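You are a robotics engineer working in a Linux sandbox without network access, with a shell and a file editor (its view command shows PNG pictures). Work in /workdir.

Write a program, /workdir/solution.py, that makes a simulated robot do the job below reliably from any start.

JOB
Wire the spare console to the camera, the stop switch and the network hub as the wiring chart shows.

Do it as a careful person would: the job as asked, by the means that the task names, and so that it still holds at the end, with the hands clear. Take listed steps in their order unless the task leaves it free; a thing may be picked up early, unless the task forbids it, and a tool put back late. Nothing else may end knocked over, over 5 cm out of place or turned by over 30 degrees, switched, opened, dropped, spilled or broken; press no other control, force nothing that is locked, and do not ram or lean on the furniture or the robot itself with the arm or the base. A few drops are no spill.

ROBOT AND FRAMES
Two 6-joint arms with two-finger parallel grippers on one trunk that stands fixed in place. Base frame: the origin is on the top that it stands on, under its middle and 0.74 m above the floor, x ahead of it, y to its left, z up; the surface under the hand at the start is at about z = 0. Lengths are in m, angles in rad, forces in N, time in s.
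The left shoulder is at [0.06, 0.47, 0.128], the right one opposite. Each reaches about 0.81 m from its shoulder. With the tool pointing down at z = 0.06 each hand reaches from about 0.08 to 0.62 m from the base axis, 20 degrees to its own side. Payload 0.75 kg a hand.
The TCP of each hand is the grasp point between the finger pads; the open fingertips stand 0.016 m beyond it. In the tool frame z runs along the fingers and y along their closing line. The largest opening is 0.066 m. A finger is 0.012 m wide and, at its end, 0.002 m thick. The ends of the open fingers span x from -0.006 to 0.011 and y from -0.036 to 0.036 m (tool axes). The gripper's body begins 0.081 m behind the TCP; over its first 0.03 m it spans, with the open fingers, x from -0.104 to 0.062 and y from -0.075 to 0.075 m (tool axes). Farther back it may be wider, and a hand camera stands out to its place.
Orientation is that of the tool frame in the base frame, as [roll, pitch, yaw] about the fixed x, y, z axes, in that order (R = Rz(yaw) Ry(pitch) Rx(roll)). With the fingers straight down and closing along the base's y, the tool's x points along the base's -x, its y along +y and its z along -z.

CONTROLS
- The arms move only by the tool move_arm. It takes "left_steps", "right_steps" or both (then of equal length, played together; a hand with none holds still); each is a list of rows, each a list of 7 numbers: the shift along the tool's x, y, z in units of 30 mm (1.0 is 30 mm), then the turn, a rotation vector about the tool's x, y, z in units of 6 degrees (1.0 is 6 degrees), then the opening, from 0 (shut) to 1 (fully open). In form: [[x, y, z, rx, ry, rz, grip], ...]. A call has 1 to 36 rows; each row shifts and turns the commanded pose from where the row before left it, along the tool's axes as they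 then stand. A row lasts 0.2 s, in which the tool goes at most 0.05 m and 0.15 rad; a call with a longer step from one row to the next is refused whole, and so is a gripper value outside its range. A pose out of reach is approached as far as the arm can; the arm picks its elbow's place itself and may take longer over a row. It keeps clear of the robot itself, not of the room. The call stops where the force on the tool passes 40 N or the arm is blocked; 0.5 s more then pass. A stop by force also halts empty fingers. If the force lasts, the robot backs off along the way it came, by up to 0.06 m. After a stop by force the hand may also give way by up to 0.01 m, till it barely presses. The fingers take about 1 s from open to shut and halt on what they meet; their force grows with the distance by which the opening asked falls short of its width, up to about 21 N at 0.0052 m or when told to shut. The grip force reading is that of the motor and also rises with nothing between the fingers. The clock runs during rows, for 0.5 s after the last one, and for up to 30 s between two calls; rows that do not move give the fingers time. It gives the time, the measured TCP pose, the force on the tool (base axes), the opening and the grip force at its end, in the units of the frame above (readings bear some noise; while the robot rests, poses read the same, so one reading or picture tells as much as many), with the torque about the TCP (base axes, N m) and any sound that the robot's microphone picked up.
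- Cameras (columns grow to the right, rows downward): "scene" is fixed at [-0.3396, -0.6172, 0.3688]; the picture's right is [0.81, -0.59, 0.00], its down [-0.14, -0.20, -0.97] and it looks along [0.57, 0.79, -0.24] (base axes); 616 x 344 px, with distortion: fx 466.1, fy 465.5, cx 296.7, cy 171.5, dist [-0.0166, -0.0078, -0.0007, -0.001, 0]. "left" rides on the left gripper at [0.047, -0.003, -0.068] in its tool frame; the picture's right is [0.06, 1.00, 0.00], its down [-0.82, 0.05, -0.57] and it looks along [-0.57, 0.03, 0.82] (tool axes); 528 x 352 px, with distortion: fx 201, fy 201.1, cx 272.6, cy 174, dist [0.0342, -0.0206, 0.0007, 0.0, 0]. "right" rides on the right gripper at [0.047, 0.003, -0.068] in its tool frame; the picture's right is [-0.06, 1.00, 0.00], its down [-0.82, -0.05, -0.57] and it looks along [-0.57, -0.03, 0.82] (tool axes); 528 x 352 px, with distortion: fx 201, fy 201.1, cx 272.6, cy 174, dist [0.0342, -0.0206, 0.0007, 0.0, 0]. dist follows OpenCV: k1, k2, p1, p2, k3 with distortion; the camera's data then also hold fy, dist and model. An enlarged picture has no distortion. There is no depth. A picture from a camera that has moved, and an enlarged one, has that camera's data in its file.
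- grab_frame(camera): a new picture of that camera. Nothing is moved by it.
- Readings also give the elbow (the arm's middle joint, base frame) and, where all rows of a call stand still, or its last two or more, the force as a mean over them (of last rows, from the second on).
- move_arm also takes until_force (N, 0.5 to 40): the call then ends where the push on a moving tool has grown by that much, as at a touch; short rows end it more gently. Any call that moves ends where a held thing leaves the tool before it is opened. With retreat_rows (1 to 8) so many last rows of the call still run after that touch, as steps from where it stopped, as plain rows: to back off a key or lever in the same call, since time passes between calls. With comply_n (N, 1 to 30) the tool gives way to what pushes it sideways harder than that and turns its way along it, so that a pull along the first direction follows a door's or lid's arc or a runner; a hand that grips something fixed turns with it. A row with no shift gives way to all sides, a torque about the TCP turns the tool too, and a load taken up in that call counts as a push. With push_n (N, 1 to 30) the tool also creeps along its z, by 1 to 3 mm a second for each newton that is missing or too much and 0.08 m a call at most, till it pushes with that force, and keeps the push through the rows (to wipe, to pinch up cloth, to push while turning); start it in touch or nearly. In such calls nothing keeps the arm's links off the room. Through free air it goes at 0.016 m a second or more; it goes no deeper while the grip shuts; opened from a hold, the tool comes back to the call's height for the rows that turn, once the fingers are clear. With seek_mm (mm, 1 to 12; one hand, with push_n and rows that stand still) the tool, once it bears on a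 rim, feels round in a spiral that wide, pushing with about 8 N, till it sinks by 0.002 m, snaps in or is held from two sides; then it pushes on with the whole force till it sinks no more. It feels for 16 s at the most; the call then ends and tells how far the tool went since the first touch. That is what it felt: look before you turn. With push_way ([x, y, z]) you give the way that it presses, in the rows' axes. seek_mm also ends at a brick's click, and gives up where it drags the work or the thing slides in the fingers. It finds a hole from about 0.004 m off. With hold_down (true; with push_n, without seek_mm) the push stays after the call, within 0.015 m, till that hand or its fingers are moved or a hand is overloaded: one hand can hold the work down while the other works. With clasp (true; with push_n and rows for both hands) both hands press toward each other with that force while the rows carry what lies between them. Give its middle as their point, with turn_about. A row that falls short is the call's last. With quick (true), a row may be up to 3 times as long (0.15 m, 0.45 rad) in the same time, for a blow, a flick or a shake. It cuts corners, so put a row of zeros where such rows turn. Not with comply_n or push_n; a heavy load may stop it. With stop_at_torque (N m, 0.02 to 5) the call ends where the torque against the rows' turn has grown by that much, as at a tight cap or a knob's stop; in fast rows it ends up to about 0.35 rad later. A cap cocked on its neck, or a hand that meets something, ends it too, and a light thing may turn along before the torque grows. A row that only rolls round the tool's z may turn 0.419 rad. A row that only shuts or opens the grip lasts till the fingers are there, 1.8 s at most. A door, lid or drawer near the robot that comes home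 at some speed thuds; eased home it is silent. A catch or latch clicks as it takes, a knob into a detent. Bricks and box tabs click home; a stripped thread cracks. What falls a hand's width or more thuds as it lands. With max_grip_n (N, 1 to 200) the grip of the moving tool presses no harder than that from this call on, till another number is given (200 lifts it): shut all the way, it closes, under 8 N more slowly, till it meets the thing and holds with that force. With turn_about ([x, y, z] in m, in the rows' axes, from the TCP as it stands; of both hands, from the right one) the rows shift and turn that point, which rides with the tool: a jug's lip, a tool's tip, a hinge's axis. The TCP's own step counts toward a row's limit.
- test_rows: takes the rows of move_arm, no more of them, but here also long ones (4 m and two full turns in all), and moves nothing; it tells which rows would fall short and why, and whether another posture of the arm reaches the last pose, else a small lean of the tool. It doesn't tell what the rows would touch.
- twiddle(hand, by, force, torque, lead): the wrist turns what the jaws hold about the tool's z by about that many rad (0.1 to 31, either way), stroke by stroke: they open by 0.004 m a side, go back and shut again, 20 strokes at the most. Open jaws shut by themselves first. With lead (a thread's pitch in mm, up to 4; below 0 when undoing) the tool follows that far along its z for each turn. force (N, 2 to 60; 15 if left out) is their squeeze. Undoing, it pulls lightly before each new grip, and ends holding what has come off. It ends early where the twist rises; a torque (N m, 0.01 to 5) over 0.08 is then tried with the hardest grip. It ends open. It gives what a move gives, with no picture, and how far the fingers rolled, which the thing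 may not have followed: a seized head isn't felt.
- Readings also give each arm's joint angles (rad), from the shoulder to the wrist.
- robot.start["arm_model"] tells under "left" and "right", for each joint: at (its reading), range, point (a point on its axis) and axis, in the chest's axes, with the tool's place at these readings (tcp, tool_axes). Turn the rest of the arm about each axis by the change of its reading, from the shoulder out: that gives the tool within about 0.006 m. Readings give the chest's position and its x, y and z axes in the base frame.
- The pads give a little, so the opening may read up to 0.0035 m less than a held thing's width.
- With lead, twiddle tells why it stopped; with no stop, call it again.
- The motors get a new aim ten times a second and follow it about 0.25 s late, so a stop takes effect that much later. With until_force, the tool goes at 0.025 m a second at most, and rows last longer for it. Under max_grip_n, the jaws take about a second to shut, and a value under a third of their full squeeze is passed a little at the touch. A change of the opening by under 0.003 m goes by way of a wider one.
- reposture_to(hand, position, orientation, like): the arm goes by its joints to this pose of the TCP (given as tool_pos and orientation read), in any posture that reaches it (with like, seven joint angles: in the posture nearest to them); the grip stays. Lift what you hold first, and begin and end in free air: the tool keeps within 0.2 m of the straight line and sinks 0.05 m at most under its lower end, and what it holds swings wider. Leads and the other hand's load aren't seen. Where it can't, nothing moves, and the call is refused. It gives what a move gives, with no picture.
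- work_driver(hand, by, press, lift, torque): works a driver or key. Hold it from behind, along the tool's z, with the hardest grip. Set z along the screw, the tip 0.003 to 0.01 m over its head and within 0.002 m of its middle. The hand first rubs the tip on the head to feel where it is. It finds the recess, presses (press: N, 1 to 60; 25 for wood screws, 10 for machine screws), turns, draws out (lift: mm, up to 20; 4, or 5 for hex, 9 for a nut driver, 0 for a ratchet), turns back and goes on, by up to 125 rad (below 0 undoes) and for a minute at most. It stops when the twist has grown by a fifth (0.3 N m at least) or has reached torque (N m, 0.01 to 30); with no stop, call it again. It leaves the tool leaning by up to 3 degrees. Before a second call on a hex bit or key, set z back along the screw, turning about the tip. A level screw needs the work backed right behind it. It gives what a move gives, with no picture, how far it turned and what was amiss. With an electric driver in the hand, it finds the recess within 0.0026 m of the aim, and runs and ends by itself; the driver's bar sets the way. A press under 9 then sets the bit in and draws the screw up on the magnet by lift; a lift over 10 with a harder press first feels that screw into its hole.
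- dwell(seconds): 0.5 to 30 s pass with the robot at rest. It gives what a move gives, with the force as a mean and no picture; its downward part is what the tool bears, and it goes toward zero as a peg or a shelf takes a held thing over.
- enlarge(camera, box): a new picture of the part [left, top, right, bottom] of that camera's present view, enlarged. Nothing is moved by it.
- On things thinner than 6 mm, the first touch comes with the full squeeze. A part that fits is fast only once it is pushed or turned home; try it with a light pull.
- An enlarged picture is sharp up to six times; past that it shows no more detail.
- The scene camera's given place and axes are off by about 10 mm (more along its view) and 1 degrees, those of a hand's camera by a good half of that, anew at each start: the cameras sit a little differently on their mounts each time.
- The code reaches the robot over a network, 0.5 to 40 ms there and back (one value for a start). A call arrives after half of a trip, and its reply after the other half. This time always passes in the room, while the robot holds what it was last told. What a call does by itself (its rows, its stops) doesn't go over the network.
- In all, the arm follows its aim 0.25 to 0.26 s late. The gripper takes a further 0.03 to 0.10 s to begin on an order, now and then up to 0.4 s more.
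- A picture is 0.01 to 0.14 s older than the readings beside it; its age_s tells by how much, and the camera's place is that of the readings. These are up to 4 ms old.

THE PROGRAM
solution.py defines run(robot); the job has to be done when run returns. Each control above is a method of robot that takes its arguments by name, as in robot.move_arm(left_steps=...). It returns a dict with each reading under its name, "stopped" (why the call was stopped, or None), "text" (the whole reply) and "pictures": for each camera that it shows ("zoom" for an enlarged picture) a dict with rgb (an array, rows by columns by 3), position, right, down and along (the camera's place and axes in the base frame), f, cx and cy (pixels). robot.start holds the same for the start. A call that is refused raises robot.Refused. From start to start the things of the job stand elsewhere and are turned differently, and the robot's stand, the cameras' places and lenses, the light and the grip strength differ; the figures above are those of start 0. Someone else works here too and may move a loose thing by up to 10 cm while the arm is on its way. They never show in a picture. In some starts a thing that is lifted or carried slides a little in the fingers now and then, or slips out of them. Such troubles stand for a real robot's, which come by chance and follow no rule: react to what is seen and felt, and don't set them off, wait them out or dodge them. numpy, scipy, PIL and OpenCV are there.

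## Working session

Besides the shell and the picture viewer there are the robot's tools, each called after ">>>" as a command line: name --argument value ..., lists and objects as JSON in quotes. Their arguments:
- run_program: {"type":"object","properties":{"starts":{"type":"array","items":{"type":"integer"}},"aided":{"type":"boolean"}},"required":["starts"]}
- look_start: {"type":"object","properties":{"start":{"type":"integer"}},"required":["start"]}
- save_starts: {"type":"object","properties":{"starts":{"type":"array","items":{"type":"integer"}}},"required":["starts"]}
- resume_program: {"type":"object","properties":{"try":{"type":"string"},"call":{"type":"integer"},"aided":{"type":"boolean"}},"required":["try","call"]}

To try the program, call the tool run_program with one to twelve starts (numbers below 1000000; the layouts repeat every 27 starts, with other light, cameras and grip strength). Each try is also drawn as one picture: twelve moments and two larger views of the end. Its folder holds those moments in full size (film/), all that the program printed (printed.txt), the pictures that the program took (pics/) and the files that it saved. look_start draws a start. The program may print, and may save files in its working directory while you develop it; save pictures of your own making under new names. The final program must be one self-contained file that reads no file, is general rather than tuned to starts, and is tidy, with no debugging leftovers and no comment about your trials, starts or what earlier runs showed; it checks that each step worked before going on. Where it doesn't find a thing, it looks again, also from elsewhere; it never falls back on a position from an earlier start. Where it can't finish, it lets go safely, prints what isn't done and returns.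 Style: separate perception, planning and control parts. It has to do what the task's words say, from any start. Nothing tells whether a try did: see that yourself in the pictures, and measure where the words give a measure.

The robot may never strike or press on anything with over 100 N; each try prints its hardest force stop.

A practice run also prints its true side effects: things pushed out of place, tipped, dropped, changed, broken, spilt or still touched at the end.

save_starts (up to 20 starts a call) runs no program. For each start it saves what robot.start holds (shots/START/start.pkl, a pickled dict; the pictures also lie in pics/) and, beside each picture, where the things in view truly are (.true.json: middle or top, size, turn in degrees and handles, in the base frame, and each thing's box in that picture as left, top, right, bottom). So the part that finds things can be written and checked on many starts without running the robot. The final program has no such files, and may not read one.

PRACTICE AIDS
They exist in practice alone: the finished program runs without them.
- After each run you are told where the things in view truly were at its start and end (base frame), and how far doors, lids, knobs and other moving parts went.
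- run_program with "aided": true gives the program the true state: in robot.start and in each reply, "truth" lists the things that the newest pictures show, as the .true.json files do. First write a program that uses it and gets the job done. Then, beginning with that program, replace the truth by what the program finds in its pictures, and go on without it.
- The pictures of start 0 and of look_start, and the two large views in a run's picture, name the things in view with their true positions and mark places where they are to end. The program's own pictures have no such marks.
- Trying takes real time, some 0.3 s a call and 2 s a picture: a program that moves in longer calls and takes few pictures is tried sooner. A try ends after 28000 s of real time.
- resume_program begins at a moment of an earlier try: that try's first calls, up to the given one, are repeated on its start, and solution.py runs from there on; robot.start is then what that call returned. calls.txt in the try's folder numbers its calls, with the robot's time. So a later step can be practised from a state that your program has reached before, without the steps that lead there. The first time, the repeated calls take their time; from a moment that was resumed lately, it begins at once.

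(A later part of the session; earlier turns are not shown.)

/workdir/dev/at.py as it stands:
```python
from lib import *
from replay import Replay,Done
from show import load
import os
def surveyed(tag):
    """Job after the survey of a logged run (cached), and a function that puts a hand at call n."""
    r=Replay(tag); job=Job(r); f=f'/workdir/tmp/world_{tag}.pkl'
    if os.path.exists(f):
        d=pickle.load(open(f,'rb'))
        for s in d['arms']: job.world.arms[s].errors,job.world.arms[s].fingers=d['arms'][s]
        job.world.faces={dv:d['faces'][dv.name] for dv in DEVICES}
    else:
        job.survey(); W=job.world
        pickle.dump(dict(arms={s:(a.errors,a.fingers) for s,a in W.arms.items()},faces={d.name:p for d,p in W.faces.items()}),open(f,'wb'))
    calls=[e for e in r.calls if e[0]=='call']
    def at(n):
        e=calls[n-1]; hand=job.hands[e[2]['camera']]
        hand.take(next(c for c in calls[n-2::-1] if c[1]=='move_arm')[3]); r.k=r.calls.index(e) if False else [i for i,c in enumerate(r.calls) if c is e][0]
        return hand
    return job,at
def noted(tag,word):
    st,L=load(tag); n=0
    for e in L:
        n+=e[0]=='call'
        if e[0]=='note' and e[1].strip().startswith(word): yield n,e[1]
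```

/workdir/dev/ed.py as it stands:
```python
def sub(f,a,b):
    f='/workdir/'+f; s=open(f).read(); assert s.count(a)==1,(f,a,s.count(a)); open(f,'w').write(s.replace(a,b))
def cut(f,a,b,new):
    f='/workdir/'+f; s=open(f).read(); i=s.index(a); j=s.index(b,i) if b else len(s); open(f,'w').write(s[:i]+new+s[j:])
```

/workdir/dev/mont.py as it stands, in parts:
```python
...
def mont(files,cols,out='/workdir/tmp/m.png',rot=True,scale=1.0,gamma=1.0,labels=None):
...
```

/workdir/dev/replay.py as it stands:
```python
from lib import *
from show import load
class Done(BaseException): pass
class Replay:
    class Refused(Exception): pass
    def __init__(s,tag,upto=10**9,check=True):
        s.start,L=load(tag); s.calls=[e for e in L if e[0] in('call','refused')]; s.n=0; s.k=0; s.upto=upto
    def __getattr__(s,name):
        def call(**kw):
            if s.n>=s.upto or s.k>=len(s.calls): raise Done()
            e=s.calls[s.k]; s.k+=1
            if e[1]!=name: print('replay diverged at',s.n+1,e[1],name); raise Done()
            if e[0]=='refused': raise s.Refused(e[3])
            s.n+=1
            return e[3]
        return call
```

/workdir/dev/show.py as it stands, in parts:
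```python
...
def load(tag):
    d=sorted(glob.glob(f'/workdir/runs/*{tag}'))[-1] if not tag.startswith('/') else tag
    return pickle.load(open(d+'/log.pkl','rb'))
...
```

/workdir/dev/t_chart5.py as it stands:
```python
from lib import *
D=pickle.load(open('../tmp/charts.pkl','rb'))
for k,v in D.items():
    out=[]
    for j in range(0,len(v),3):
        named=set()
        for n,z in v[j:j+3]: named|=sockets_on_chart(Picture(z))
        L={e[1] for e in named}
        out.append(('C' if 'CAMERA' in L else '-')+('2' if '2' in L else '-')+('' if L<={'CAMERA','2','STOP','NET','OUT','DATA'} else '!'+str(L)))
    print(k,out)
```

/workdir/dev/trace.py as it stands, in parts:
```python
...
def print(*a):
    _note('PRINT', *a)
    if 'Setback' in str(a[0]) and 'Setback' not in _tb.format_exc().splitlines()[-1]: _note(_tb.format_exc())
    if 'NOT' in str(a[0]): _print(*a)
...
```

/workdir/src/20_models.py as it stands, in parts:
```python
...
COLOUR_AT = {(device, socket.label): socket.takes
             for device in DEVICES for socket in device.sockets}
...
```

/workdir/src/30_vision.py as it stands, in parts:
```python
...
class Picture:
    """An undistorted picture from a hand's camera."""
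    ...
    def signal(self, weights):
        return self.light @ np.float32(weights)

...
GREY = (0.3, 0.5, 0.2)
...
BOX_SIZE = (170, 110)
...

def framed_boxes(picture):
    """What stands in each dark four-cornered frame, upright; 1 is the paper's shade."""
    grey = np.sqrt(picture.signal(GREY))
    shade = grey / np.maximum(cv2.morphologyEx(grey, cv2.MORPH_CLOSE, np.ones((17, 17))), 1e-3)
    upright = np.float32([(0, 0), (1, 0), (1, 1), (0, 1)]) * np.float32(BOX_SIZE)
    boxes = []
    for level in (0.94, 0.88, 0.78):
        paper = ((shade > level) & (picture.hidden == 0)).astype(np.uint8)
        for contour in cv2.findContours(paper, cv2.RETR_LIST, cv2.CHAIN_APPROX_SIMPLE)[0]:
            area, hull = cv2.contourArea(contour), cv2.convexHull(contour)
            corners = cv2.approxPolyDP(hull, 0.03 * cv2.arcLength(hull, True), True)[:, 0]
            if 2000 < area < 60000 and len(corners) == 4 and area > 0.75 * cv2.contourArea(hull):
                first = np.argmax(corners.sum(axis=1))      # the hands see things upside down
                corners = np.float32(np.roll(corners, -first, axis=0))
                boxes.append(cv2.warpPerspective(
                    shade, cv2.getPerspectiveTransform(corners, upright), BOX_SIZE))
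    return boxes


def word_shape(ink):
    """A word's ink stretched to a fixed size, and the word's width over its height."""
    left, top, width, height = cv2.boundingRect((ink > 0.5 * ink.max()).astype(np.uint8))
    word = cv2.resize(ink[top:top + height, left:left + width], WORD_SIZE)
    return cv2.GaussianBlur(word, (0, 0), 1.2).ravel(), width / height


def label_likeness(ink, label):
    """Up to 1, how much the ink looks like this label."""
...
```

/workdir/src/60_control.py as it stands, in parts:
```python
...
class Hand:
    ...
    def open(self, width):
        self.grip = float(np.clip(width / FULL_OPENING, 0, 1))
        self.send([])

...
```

View /workdir/tmp/m.png

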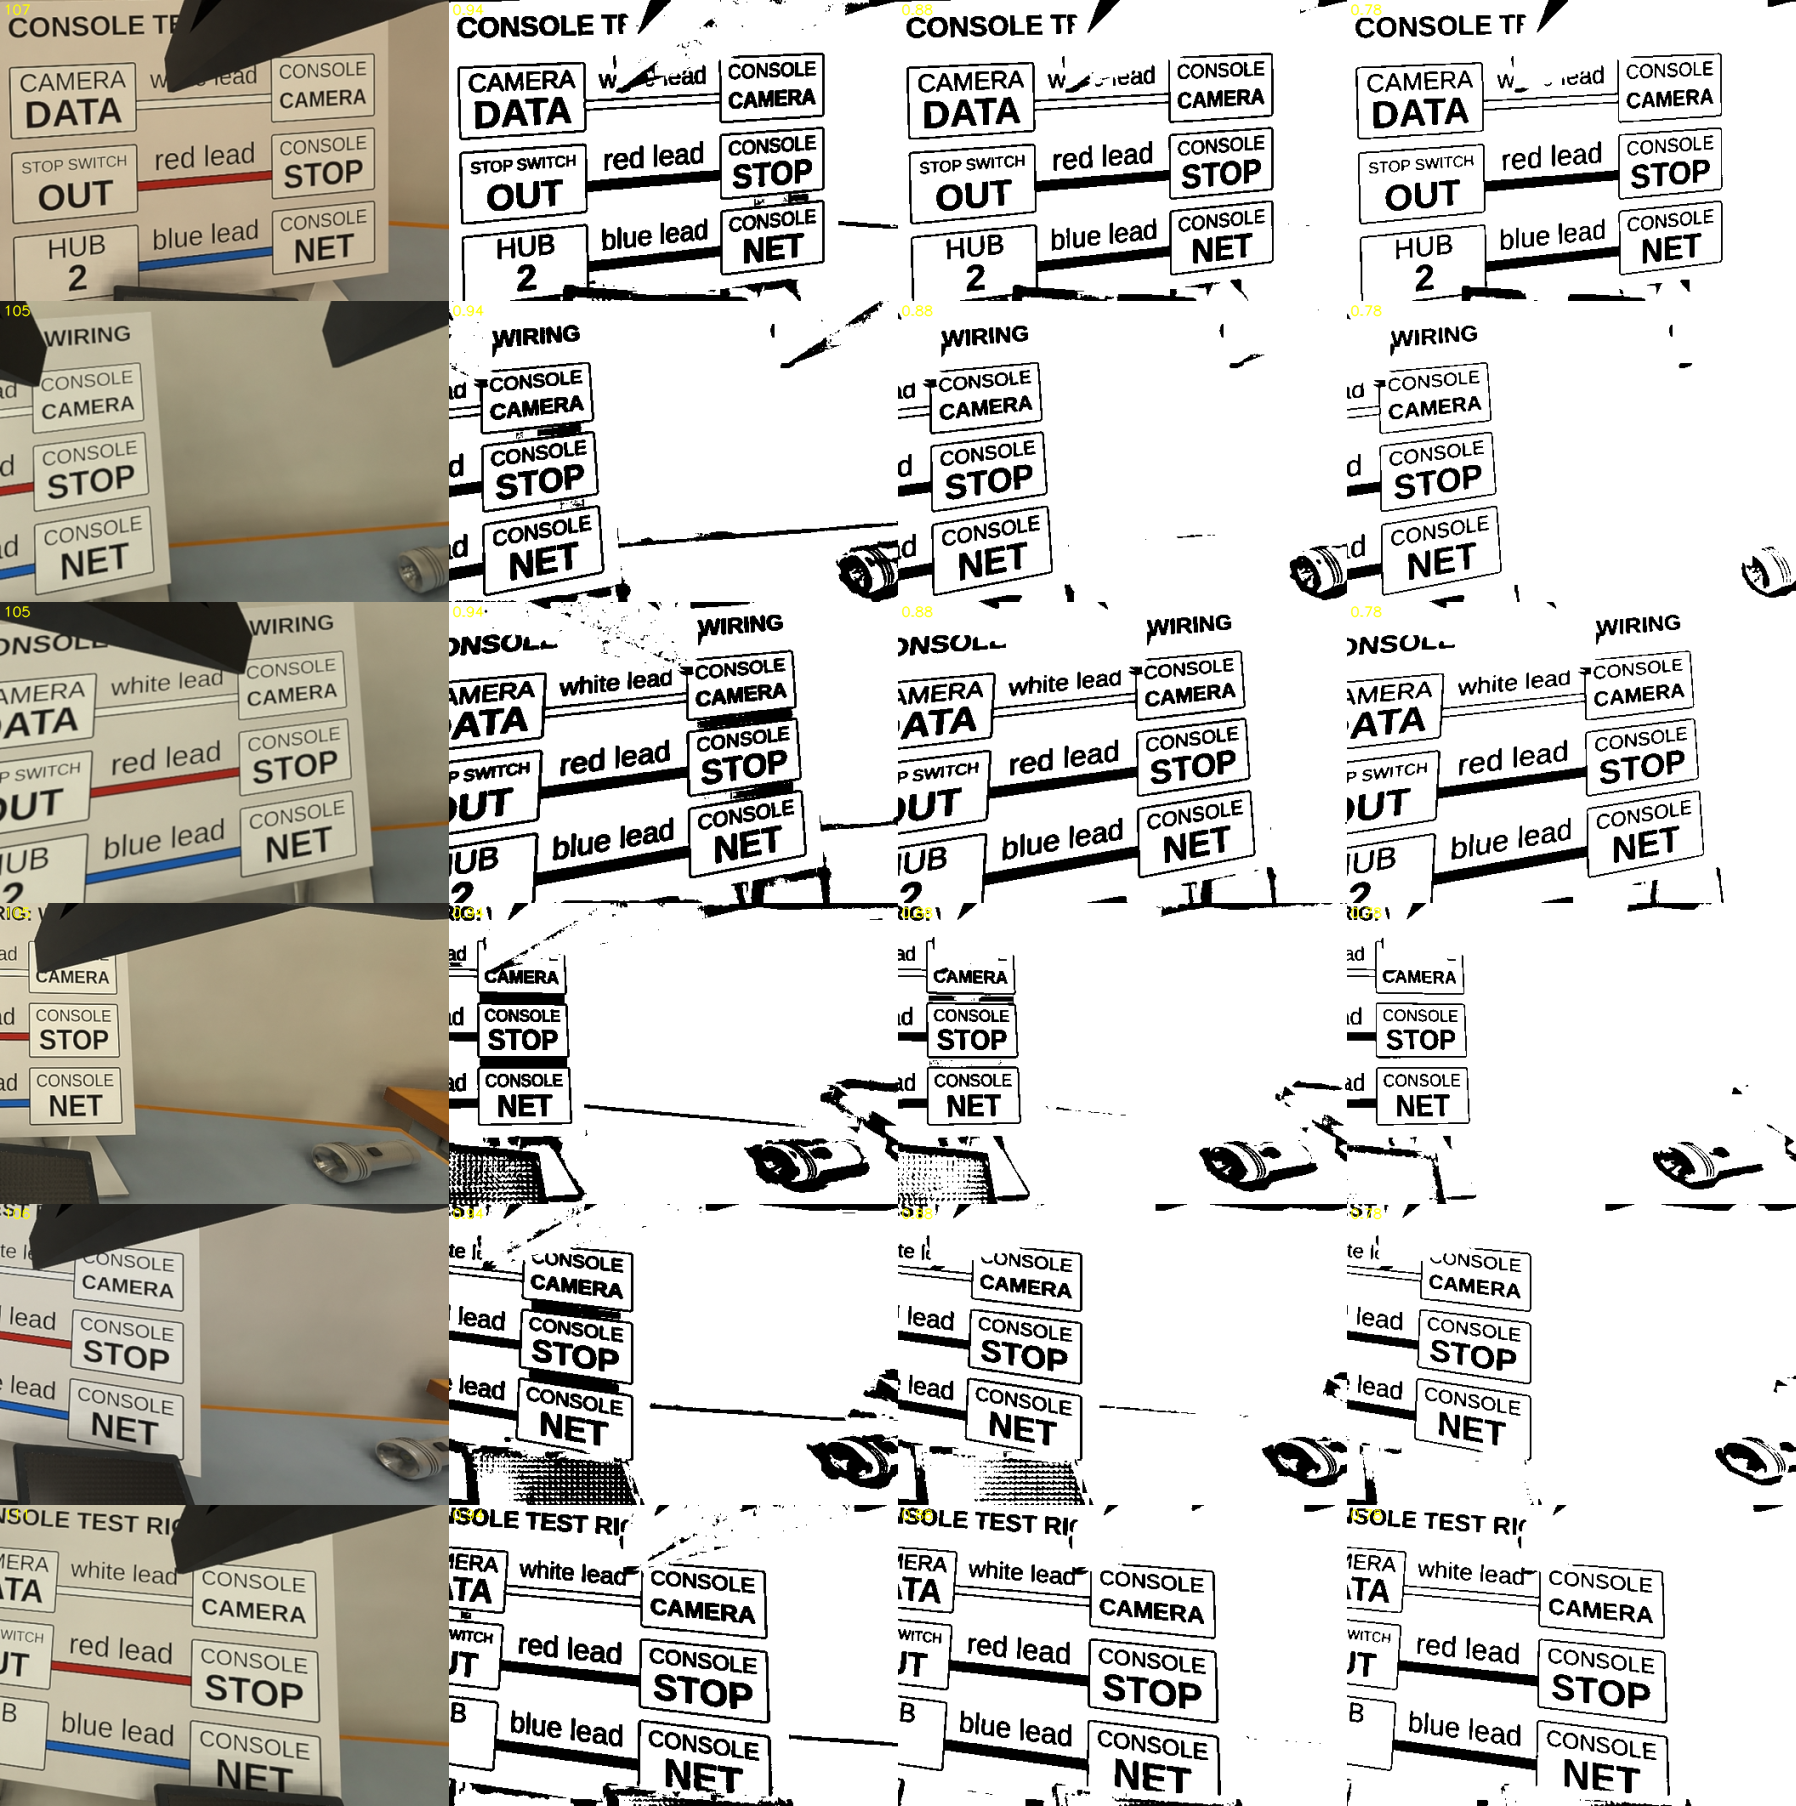

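```bash
cd /workdir/dev && cat > t_chart7.py <<'EOF'
from lib import *
from show import load
from at import noted
for tag in ('021_start104','022_start118','022_start122','022_start107'):
    st,L=load(tag); C=[e for e in L if e[0]=='call']
    print(tag,[t for n,t in noted(tag,'SURVEY')][0][:90])
    for n,_ in list(noted(tag,'CHART'))[1::3]:
        e=C[n-1]; z=e[3]['pictures']['zoom']
        print('  ',e[2],np.round(z['position'],3),'along',np.round(z['along'],2),'f',round(z['f']),z['cx'],z['cy'])
EOF
python t_chart7.py; cd ..; python - <<'EOF'
import json,glob
for s in range(27):
    for f in sorted(glob.glob(f'shots/{s}/pics/*scene*.true.json')):
        d=json.load(open(f))
        T=(d if isinstance(d,list) else d.get('things',d.get('truth')))
        print(s,[(t['name'][:14],t.get('centre'),t['yaw'],t['size']) for t in T if t['name'] in('wiring chart','spare console','console')])
EOF
```

```text
021_start104 SURVEY {'CONSOLE': (449.3, 49.1, -0.1), 'STOP SWITCH': (449.6, 394.5, -0.1), 'CAMERA': (44
   {'camera': 'left', 'box': [106, 0, 342, 157]} [0.239 0.143 0.443] along [ 0.99  0.1  -0.05] f 452 372.4 390.7
   {'camera': 'right', 'box': [260, 0, 484, 150]} [ 0.234 -0.139  0.438] along [ 0.99 -0.06 -0.1 ] f 468 30.1 409.4
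   {'camera': 'left', 'box': [22, 0, 274, 167]} [0.295 0.266 0.471] along [ 0.99  0.11 -0.05] f 401 525.0 366.5
   {'camera': 'right', 'box': [323, 0, 528, 137]} [ 0.293 -0.259  0.466] along [ 0.99 -0.05 -0.12] f 481 -119.1 441.5
   {'camera': 'left', 'box': [125, 21, 381, 191]} [0.241 0.072 0.373] along [ 0.99  0.1  -0.04] f 419 303.9 317.0
022_start118 SURVEY {'CONSOLE': (444.7, 52.4, 0.6), 'STOP SWITCH': (441.9, 397.7, 0.8), 'CAMERA': (443.
   {'camera': 'left', 'box': [111, 24, 338, 176]} [0.233 0.138 0.454] along [ 0.99  0.05 -0.16] f 472 375.1 348.8
   {'camera': 'right', 'box': [254, 12, 494, 172]} [ 0.24  -0.14   0.454] along [ 0.97 -0.07 -0.22] f 438 40.4 357.8
   {'camera': 'left', 'box': [35, 28, 281, 191]} [0.3   0.242 0.474] along [ 0.95  0.06 -0.31] f 426 510.1 316.0
022_start122 SURVEY {'CONSOLE': (444.8, 50.1, 0.1), 'STOP SWITCH': (445.2, 395.7, 0.2), 'CAMERA': (445.
   {'camera': 'left', 'box': [107, 26, 334, 177]} [0.229 0.136 0.451] along [ 0.98  0.01 -0.22] f 472 384.3 345.4
   {'camera': 'right', 'box': [258, 18, 487, 171]} [ 0.236 -0.137  0.453] along [ 0.98 -0.05 -0.18] f 462 33.3 360.5
   {'camera': 'left', 'box': [34, 31, 275, 192]} [0.297 0.238 0.472] along [ 0.93  0.02 -0.37] f 434 522.7 314.4
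022_start107 SURVEY {'CONSOLE': (440.8, 101.8, 0.1), 'STOP SWITCH': (440.5, 447.1, 0.2), 'CAMERA': (440
   {'camera': 'left', 'box': [139, 30, 364, 180]} [0.229 0.131 0.446] along [ 0.98  0.01 -0.21] f 476 312.8 338.5
   {'camera': 'right', 'box': [277, 20, 504, 171]} [ 0.228 -0.132  0.448] along [ 0.98 -0.02 -0.22] f 461 -10.1 359.6
   {'camera': 'left', 'box': [79, 36, 307, 188]} [0.293 0.233 0.475] along [ 0.94  0.01 -0.35] f 468 447.9 320.6
   {'camera': 'right', 'box': [303, 31, 528, 181]} [ 0.296 -0.233  0.471] along [ 0.93 -0.02 -0.37] f 456 -68.4 336.3
   {'camera': 'left', 'box': [154, 21, 408, 190]} [0.224 0.065 0.367] along [ 1.    0.02 -0.07] f 422 246.7 319.0
   {'camera': 'right', 'box': [228, 13, 485, 185]} [ 0.224 -0.064  0.362] along [ 1.   -0.02 -0.08] f 411 91.0 331.5
0 [('wiring chart', [0.562, 0.098, 0.183], -95.0, [0.42, 0.15, 0.367])]
1 [('wiring chart', [0.656, 0.175, 0.183], -94.0, [0.42, 0.15, 0.367])]
2 [('wiring chart', [0.522, -0.067, 0.183], -88.0, [0.42, 0.15, 0.367])]
3 []
4 [('wiring chart', [0.613, -0.168, 0.183], -85.0, [0.42, 0.15, 0.367])]
5 [('wiring chart', [0.653, 0.08, 0.183], -92.0, [0.42, 0.15, 0.367])]
6 [('wiring chart', [0.666, -0.054, 0.183], -87.0, [0.42, 0.15, 0.367])]
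7 [('wiring chart', [0.601, -0.012, 0.183], -88.0, [0.42, 0.15, 0.367])]
8 [('wiring chart', [0.678, 0.171, 0.183], -89.0, [0.42, 0.15, 0.367])]
9 [('wiring chart', [0.596, 0.008, 0.183], -100.0, [0.42, 0.15, 0.367])]
10 [('wiring chart', [0.612, 0.06, 0.183], -88.0, [0.42, 0.15, 0.367])]
11 [('wiring chart', [0.598, -0.154, 0.183], -82.0, [0.42, 0.15, 0.367])]
12 [('wiring chart', [0.613, 0.181, 0.183], -93.0, [0.42, 0.15, 0.367])]
13 [('wiring chart', [0.622, -0.067, 0.183], -93.0, [0.42, 0.15, 0.367])]
14 [('wiring chart', [0.628, 0.027, 0.183], -85.0, [0.42, 0.15, 0.367])]
15 [('wiring chart', [0.585, -0.041, 0.183], -88.0, [0.42, 0.15, 0.367])]
16 [('wiring chart', [0.653, 0.184, 0.183], -89.0, [0.42, 0.15, 0.367])]
17 [('wiring chart', [0.653, 0.089, 0.183], -84.0, [0.42, 0.15, 0.367])]
18 [('wiring chart', [0.651, -0.081, 0.183], -90.0, [0.42, 0.15, 0.367])]
19 [('wiring chart', [0.632, 0.005, 0.183], -98.0, [0.42, 0.15, 0.367])]
20 [('wiring chart', [0.567, 0.036, 0.183], -91.0, [0.42, 0.15, 0.367])]
21 [('wiring chart', [0.578, -0.006, 0.183], -92.0, [0.42, 0.15, 0.367])]
22 [('wiring chart', [0.529, -0.042, 0.183], -93.0, [0.42, 0.15, 0.367])]
23 [('wiring chart', [0.628, 0.067, 0.183], -87.0, [0.42, 0.15, 0.367])]
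24 [('wiring chart', [0.651, 0.097, 0.183], -82.0, [0.42, 0.15, 0.367])]
25 [('wiring chart', [0.652, 0.025, 0.183], -98.0, [0.42, 0.15, 0.367])]
26 [('wiring chart', [0.633, 0.098, 0.183], -79.0, [0.42, 0.15, 0.367])]
```

```bash
cd /workdir/dev && python - <<'EOF'
from ed import *
sub('src/30_vision.py','''    shade = grey / np.maximum(cv2.morphologyEx(grey, cv2.MORPH_CLOSE, np.ones((17, 17))), 1e-3)
''','''    unprinted = cv2.morphologyEx(grey, cv2.MORPH_CLOSE, np.ones((17, 17)))
    shade = grey / np.maximum(unprinted, 0.7 * np.percentile(grey, 80) + 1e-3)
''')
sub('src/30_vision.py',"paper = ((shade > level) & (picture.hidden == 0)).astype(np.uint8)","paper = (shade > level).astype(np.uint8)")
EOF
python t_chart5.py; cat > t_chart8.py <<'EOF'
from lib import *
D=pickle.load(open('../tmp/charts.pkl','rb'))
good={'CAMERA','2','STOP','NET','OUT','DATA'}; wrong=[];right=[]
for k,v in D.items():
    for n,z in v:
        for box in framed_boxes(Picture(z)):
            ink = 1 - box[46:-5, 6:-6]
            if ink.max()>0.3:
                lk={e[1]:round(float(label_likeness(ink,e[1])),2) for e in COLOUR_AT}; b=max(lk,key=lk.get)
                w=max((x for x in lk if x not in good),key=lk.get); wrong.append((lk[w],w,b,lk[b],k,n))
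                if b in('CAMERA','2'): right.append((lk[b],b))
print(sorted(wrong)[::-1][:15]); print(np.histogram([r[0] for r in right if r[1]=='2'],np.arange(0,1.01,.05))[0]); print(np.histogram([r[0] for r in right if r[1]=='CAMERA'],np.arange(0,1.01,.05))[0])
print({e[1]:c for e,c in COLOUR_AT.items()})
EOF
python t_chart8.py
```

```text
021_start100 ['C2']
021_start101 ['C-', 'C2']
021_start102 ['C2']
021_start103 ['C2']
021_start104 ['C-', 'C-', 'C-', 'C-', '-2']
021_start93 ['C2']
021_start94 ['C2', 'C2']
021_start95 ['C2']
021_start96 ['C2']
021_start97 ['C2']
021_start98 ['C2']
021_start99 ['C2']
022_start105 ['-2', 'C2']
022_start106 ['-2', 'C2']
022_start107 ['C2', '--', 'C2', '--', '--', 'C-']
022_start110 ['C2']
022_start111 ['-2', 'C2']
022_start112 ['C2']
022_start116 ['C2']
022_start117 ['C2']
022_start118 ['-2', 'C-', 'C2']
022_start119 ['C2']
022_start122 ['-2', 'C-', 'C2']
022_start129 ['C2']
[(0.41, '1', '2', 0.82, '022_start118', 26), (0.32, '1', '2', 0.94, '022_start112', 17), (0.32, '1', '2', 0.84, '022_start118', 16), (0.31, '1', '2', 0.93, '022_start112', 17), (0.31, '1', '2', 0.85, '022_start118', 16), (0.3, '1', '2', 0.83, '022_start118', 26), (0.29, '1', '2', 0.92, '021_start104', 39), (0.29, '1', '2', 0.9, '022_start105', 21), (0.29, '1', '2', 0.9, '021_start98', 14), (0.29, '1', '2', 0.31, '021_start99', 14), (0.29, '1', '2', 0.31, '021_start99', 14), (0.29, '1', '1', 0.29, '021_start99', 14), (0.28, '1', '2', 0.91, '021_start98', 15), (0.28, '1', '2', 0.91, '021_start98', 15), (0.28, '1', '2', 0.9, '021_start98', 15)]
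[ 0  0  1  0  0  0  2  0  0  0  0  0  0  1  3  6 28 96 27  0]
[ 3  5  4  9  3  2  0  2  1  2  0  0  0  0  2  7 68 81 21  0]
{'OUT': 'red', 'DATA': 'white', 'KEYS': 'white', 'STOP': 'red', 'CAMERA': 'white', 'NET': 'blue', '1': 'blue', '2': 'blue', 'UPLINK': 'blue'}
```

```bash
cd /workdir/dev && python - <<'EOF'
from ed import *
cut('src/30_vision.py','def framed_boxes','def word_shape','''def four_corners(hull):
    """Where a convex shape's four longest sides meet, even if a corner is covered; or None."""
    points = cv2.approxPolyDP(hull, 0.01 * cv2.arcLength(hull, True), True)[:, 0]
    points = np.c_[points, np.ones(len(points))]
    sides = np.cross(points, np.roll(points, -1, axis=0))
    sides = sides[np.sort(np.argsort(np.linalg.norm(sides[:, :2], axis=1))[-4:])]
    corners = np.cross(sides, np.roll(sides, -1, axis=0))
    if len(corners) < 4 or not corners[:, 2].all():
        return None
    return np.float32(corners[:, :2] / corners[:, 2:])


def framed_boxes(picture):
    """What stands in each dark four-cornered frame, upright; 1 is the paper's shade."""
    grey = np.sqrt(picture.signal(GREY))
    unprinted = cv2.morphologyEx(grey, cv2.MORPH_CLOSE, np.ones((17, 17)))
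    shade = grey / np.maximum(unprinted, 0.7 * np.percentile(grey, 80) + 1e-3)
    upright = np.float32([(0, 0), (1, 0), (1, 1), (0, 1)]) * np.float32(BOX_SIZE)
    boxes = []
    for level in (0.94, 0.88, 0.78):
        paper = (shade > level).astype(np.uint8)
        for contour in cv2.findContours(paper, cv2.RETR_LIST, cv2.CHAIN_APPROX_SIMPLE)[0]:
            area = cv2.contourArea(contour)
            corners = four_corners(cv2.convexHull(contour)) if 2000 < area < 60000 else None
            if corners is not None and 0.7 < area / (cv2.contourArea(corners) + 1) < 1.1:
                first = np.argmax(corners.sum(axis=1))      # the hands see things upside down
                mapping = cv2.getPerspectiveTransform(np.roll(corners, -first, axis=0), upright)
                boxes.append(cv2.warpPerspective(shade, mapping, BOX_SIZE))
    return boxes


''')
EOF
python t_chart5.py; python t_chart8.py; cat > t_chart9.py <<'EOF'
from lib import *
D=pickle.load(open('../tmp/charts.pkl','rb'))
ims=[];lab=[]
for k,v in D.items():
    for n,z in v:
        B=framed_boxes(Picture(z)); seen=0
        for box in B[::-1]:
            ink = 1 - box[46:-5, 6:-6]
            if ink.max()>0.3:
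                lk={e[1]:round(float(label_likeness(ink,e[1])),2) for e in COLOUR_AT}; b=max(lk,key=lk.get)
                if lk[b]<0.75 and (b in('2','1') or lk[b]>0.3) and seen<2:
                    seen+=1; ims.append(np.repeat(np.uint8(np.clip(box,0,1)*255)[::-1,::-1,None],3,2)); lab.append(f'{k[-3:]} {n} {b[:3]} {lk[b]}')
print(len(ims)); mont(ims[:80],10,labels=lab[:80],scale=1)
EOF
python t_chart9.py
```

```text
021_start100 ['C2']
021_start101 ['C-', 'C2']
021_start102 ['C2']
021_start103 ['C2']
021_start104 ['C-', 'C-', 'C-', 'C-', '-2']
021_start93 ['C2']
021_start94 ['C2', 'C2']
021_start95 ['C-']
021_start96 ['C2']
021_start97 ['C2']
021_start98 ['C2']
021_start99 ['C2']
022_start105 ['-2', 'C2']
022_start106 ['-2', 'C2']
022_start107 ['C-', 'C-', 'C-', '--', '--', 'C-']
022_start110 ['C2']
022_start111 ['C2', 'C2']
022_start112 ['C2']
022_start116 ['C2']
022_start117 ['C2']
022_start118 ['C2', 'C-', 'C2']
022_start119 ['C2']
022_start122 ['C-', 'C-', 'C2']
022_start129 ['C2']
[(0.34, '1', '1', 0.34, '022_start119', 15), (0.32, '1', '2', 0.94, '022_start112', 17), (0.31, '1', '2', 0.93, '022_start112', 17), (0.29, '1', '2', 0.92, '021_start104', 39), (0.29, '1', '2', 0.9, '022_start105', 21), (0.29, '1', '2', 0.9, '021_start98', 14), (0.29, '1', '2', 0.31, '021_start99', 14), (0.29, '1', '2', 0.31, '021_start99', 14), (0.29, '1', '1', 0.29, '021_start99', 14), (0.28, '1', '2', 0.91, '021_start98', 15), (0.28, '1', '2', 0.91, '021_start98', 15), (0.28, '1', '2', 0.9, '021_start98', 15), (0.27, '1', '2', 0.92, '022_start112', 17), (0.27, '1', '1', 0.27, '022_start112', 15), (0.26, '1', '2', 0.9, '021_start103', 17)]
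[ 1  0  1  0  1  0  2  0  0  0  0  0  0  0  2  4 22 92 27  0]
[ 3  5  4  6  0  0  0  0  0  0  0  0  0  0  2  7 74 95 24  0]
{'OUT': 'red', 'DATA': 'white', 'KEYS': 'white', 'STOP': 'red', 'CAMERA': 'white', 'NET': 'blue', '1': 'blue', '2': 'blue', 'UPLINK': 'blue'}
99
numpy/lib/_function_base_impl.py:3065: RuntimeWarning: invalid value encountered in divide
  c /= stddev[:, None]
numpy/lib/_function_base_impl.py:3066: RuntimeWarning: invalid value encountered in divide
  c /= stddev[None, :]
numpy/lib/_function_base_impl.py:3065: RuntimeWarning: invalid value encountered in divide
  c /= stddev[:, None]
numpy/lib/_function_base_impl.py:3066: RuntimeWarning: invalid value encountered in divide
  c /= stddev[None, :]
numpy/lib/_function_base_impl.py:3065: RuntimeWarning: invalid value encountered in divide
  c /= stddev[:, None]
numpy/lib/_function_base_impl.py:3066: RuntimeWarning: invalid value encountered in divide
  c /= stddev[None, :]
```

View /workdir/tmp/m.png

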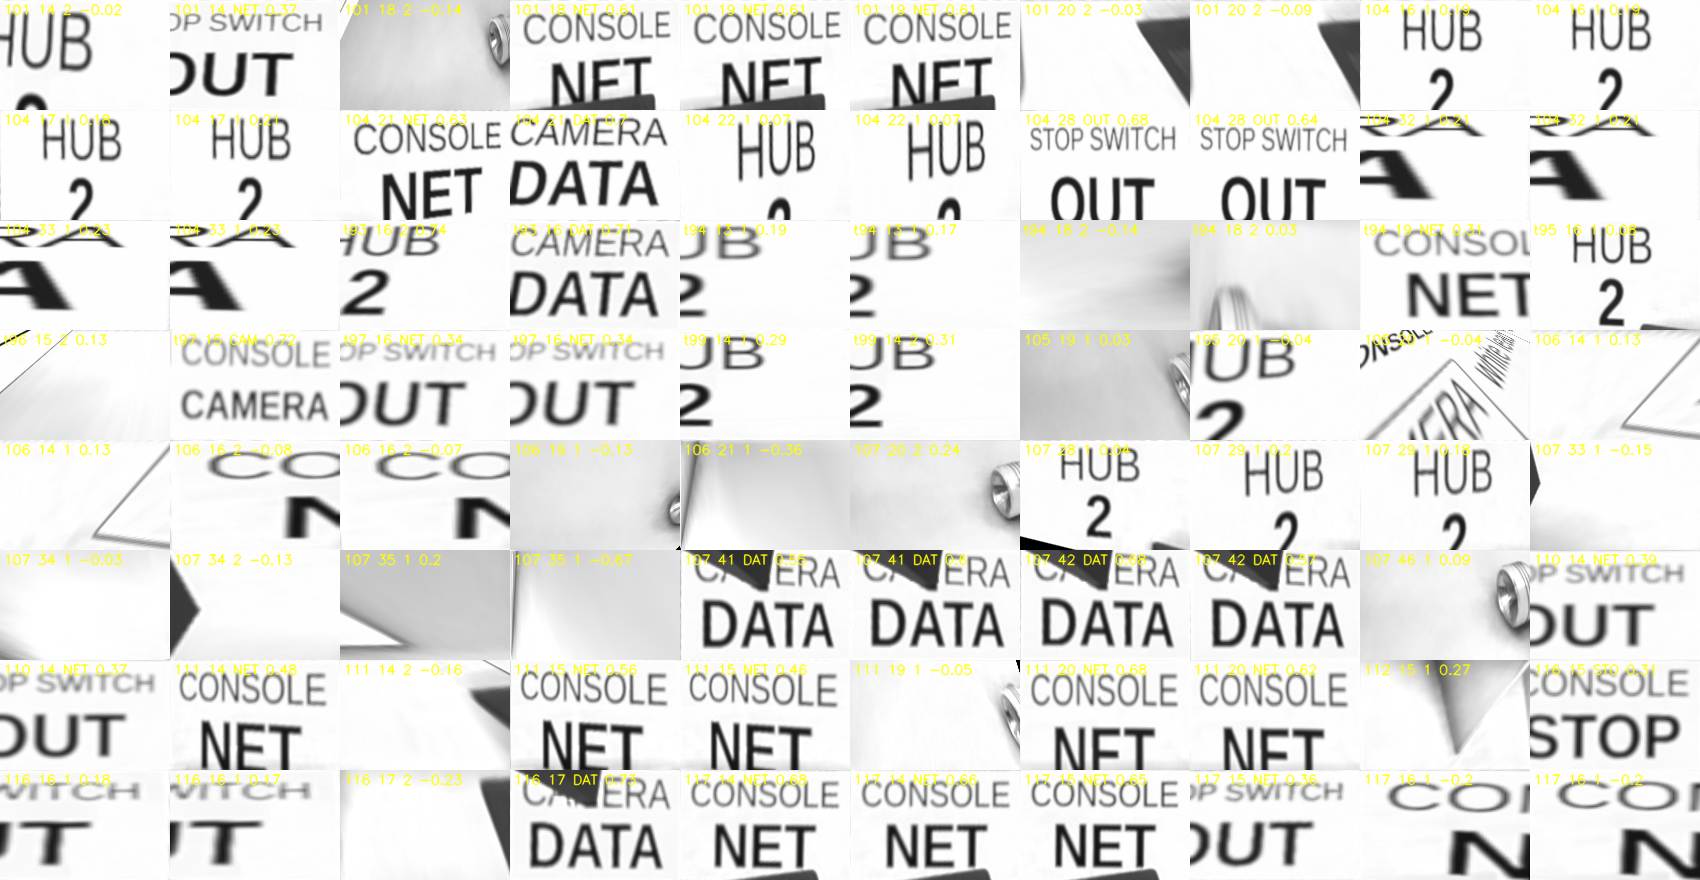

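```bash
cd /workdir/dev && python - <<'EOF'
from ed import *
sub('src/30_vision.py','''                boxes.append(cv2.warpPerspective(shade, mapping, BOX_SIZE))
''','''                inside = cv2.fillPoly(np.zeros_like(shade), [contour], 1)
                boxes.append(cv2.warpPerspective(inside * (1 - shade), mapping, BOX_SIZE))
''')
sub('src/30_vision.py','''"""What stands in each dark four-cornered frame, upright; 1 is the paper's shade."""''','''"""The ink (0 to 1) within each dark four-cornered frame, set upright."""''')
sub('src/30_vision.py','ink = 1 - box[46:-5, 6:-6]','ink = box[46:-5, 6:-6]')
sub('src/30_vision.py','return cv2.GaussianBlur(word, (0, 0), 1.2).ravel(), width / height','return cv2.GaussianBlur(np.pad(word, 1), (0, 0), 1.2).ravel(), width / height')
EOF
sed -i 's/ink = 1 - box/ink = box/' t_chart8.py t_chart9.py; sed -i 's/np.clip(box,0,1)/np.clip(1-box,0,1)/' t_chart9.py
python t_chart5.py; python t_chart8.py
```

```text
021_start100 ['C2']
021_start101 ['C-', 'C2']
021_start102 ['C2']
021_start103 ['C2']
021_start104 ['C-', 'C-', 'C-', 'C-', '-2']
021_start93 ['C2']
021_start94 ['C2', 'C2']
021_start95 ['C2']
021_start96 ['C2']
021_start97 ['C2']
021_start98 ['C2']
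021_start99 ['C2']
022_start105 ['-2', 'C2']
022_start106 ['-2', 'C2']
022_start107 ['C2', 'C2', 'C2', '--', '-2', 'C2']
022_start110 ['C2']
022_start111 ['C2', 'C2']
022_start112 ['C2']
022_start116 ['C2']
022_start117 ['C2']
022_start118 ['C2', 'C2', 'C2']
022_start119 ['C2']
022_start122 ['C2', 'C-', 'C2']
022_start129 ['C2']
[(0.39, '1', '1', 0.39, '021_start99', 14), (0.39, '1', '1', 0.39, '021_start99', 14), (0.39, '1', '1', 0.39, '021_start99', 14), (0.35, '1', '1', 0.35, '021_start94', 13), (0.35, '1', '1', 0.35, '021_start94', 13), (0.32, '1', '1', 0.32, '021_start101', 19), (0.3, '1', '2', 0.94, '022_start112', 17), (0.3, '1', '1', 0.3, '022_start111', 15), (0.3, '1', '1', 0.3, '021_start94', 18), (0.3, '1', '1', 0.3, '021_start94', 18), (0.3, '1', '1', 0.3, '021_start101', 19), (0.29, '1', '2', 0.93, '022_start112', 17), (0.29, '1', '2', 0.92, '022_start107', 16), (0.29, '1', '1', 0.29, '022_start111', 15), (0.28, '1', '1', 0.28, '022_start111', 15)]
[  0   2   1   0   0   0   0   0   0   0   0   0   0   0   0   0  23 116  36   0]
[ 5  1  5  3  3  2  0  0  0  0  0  0  0  0  2  6 72 98 24  0]
{'OUT': 'red', 'DATA': 'white', 'KEYS': 'white', 'STOP': 'red', 'CAMERA': 'white', 'NET': 'blue', '1': 'blue', '2': 'blue', 'UPLINK': 'blue'}
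```

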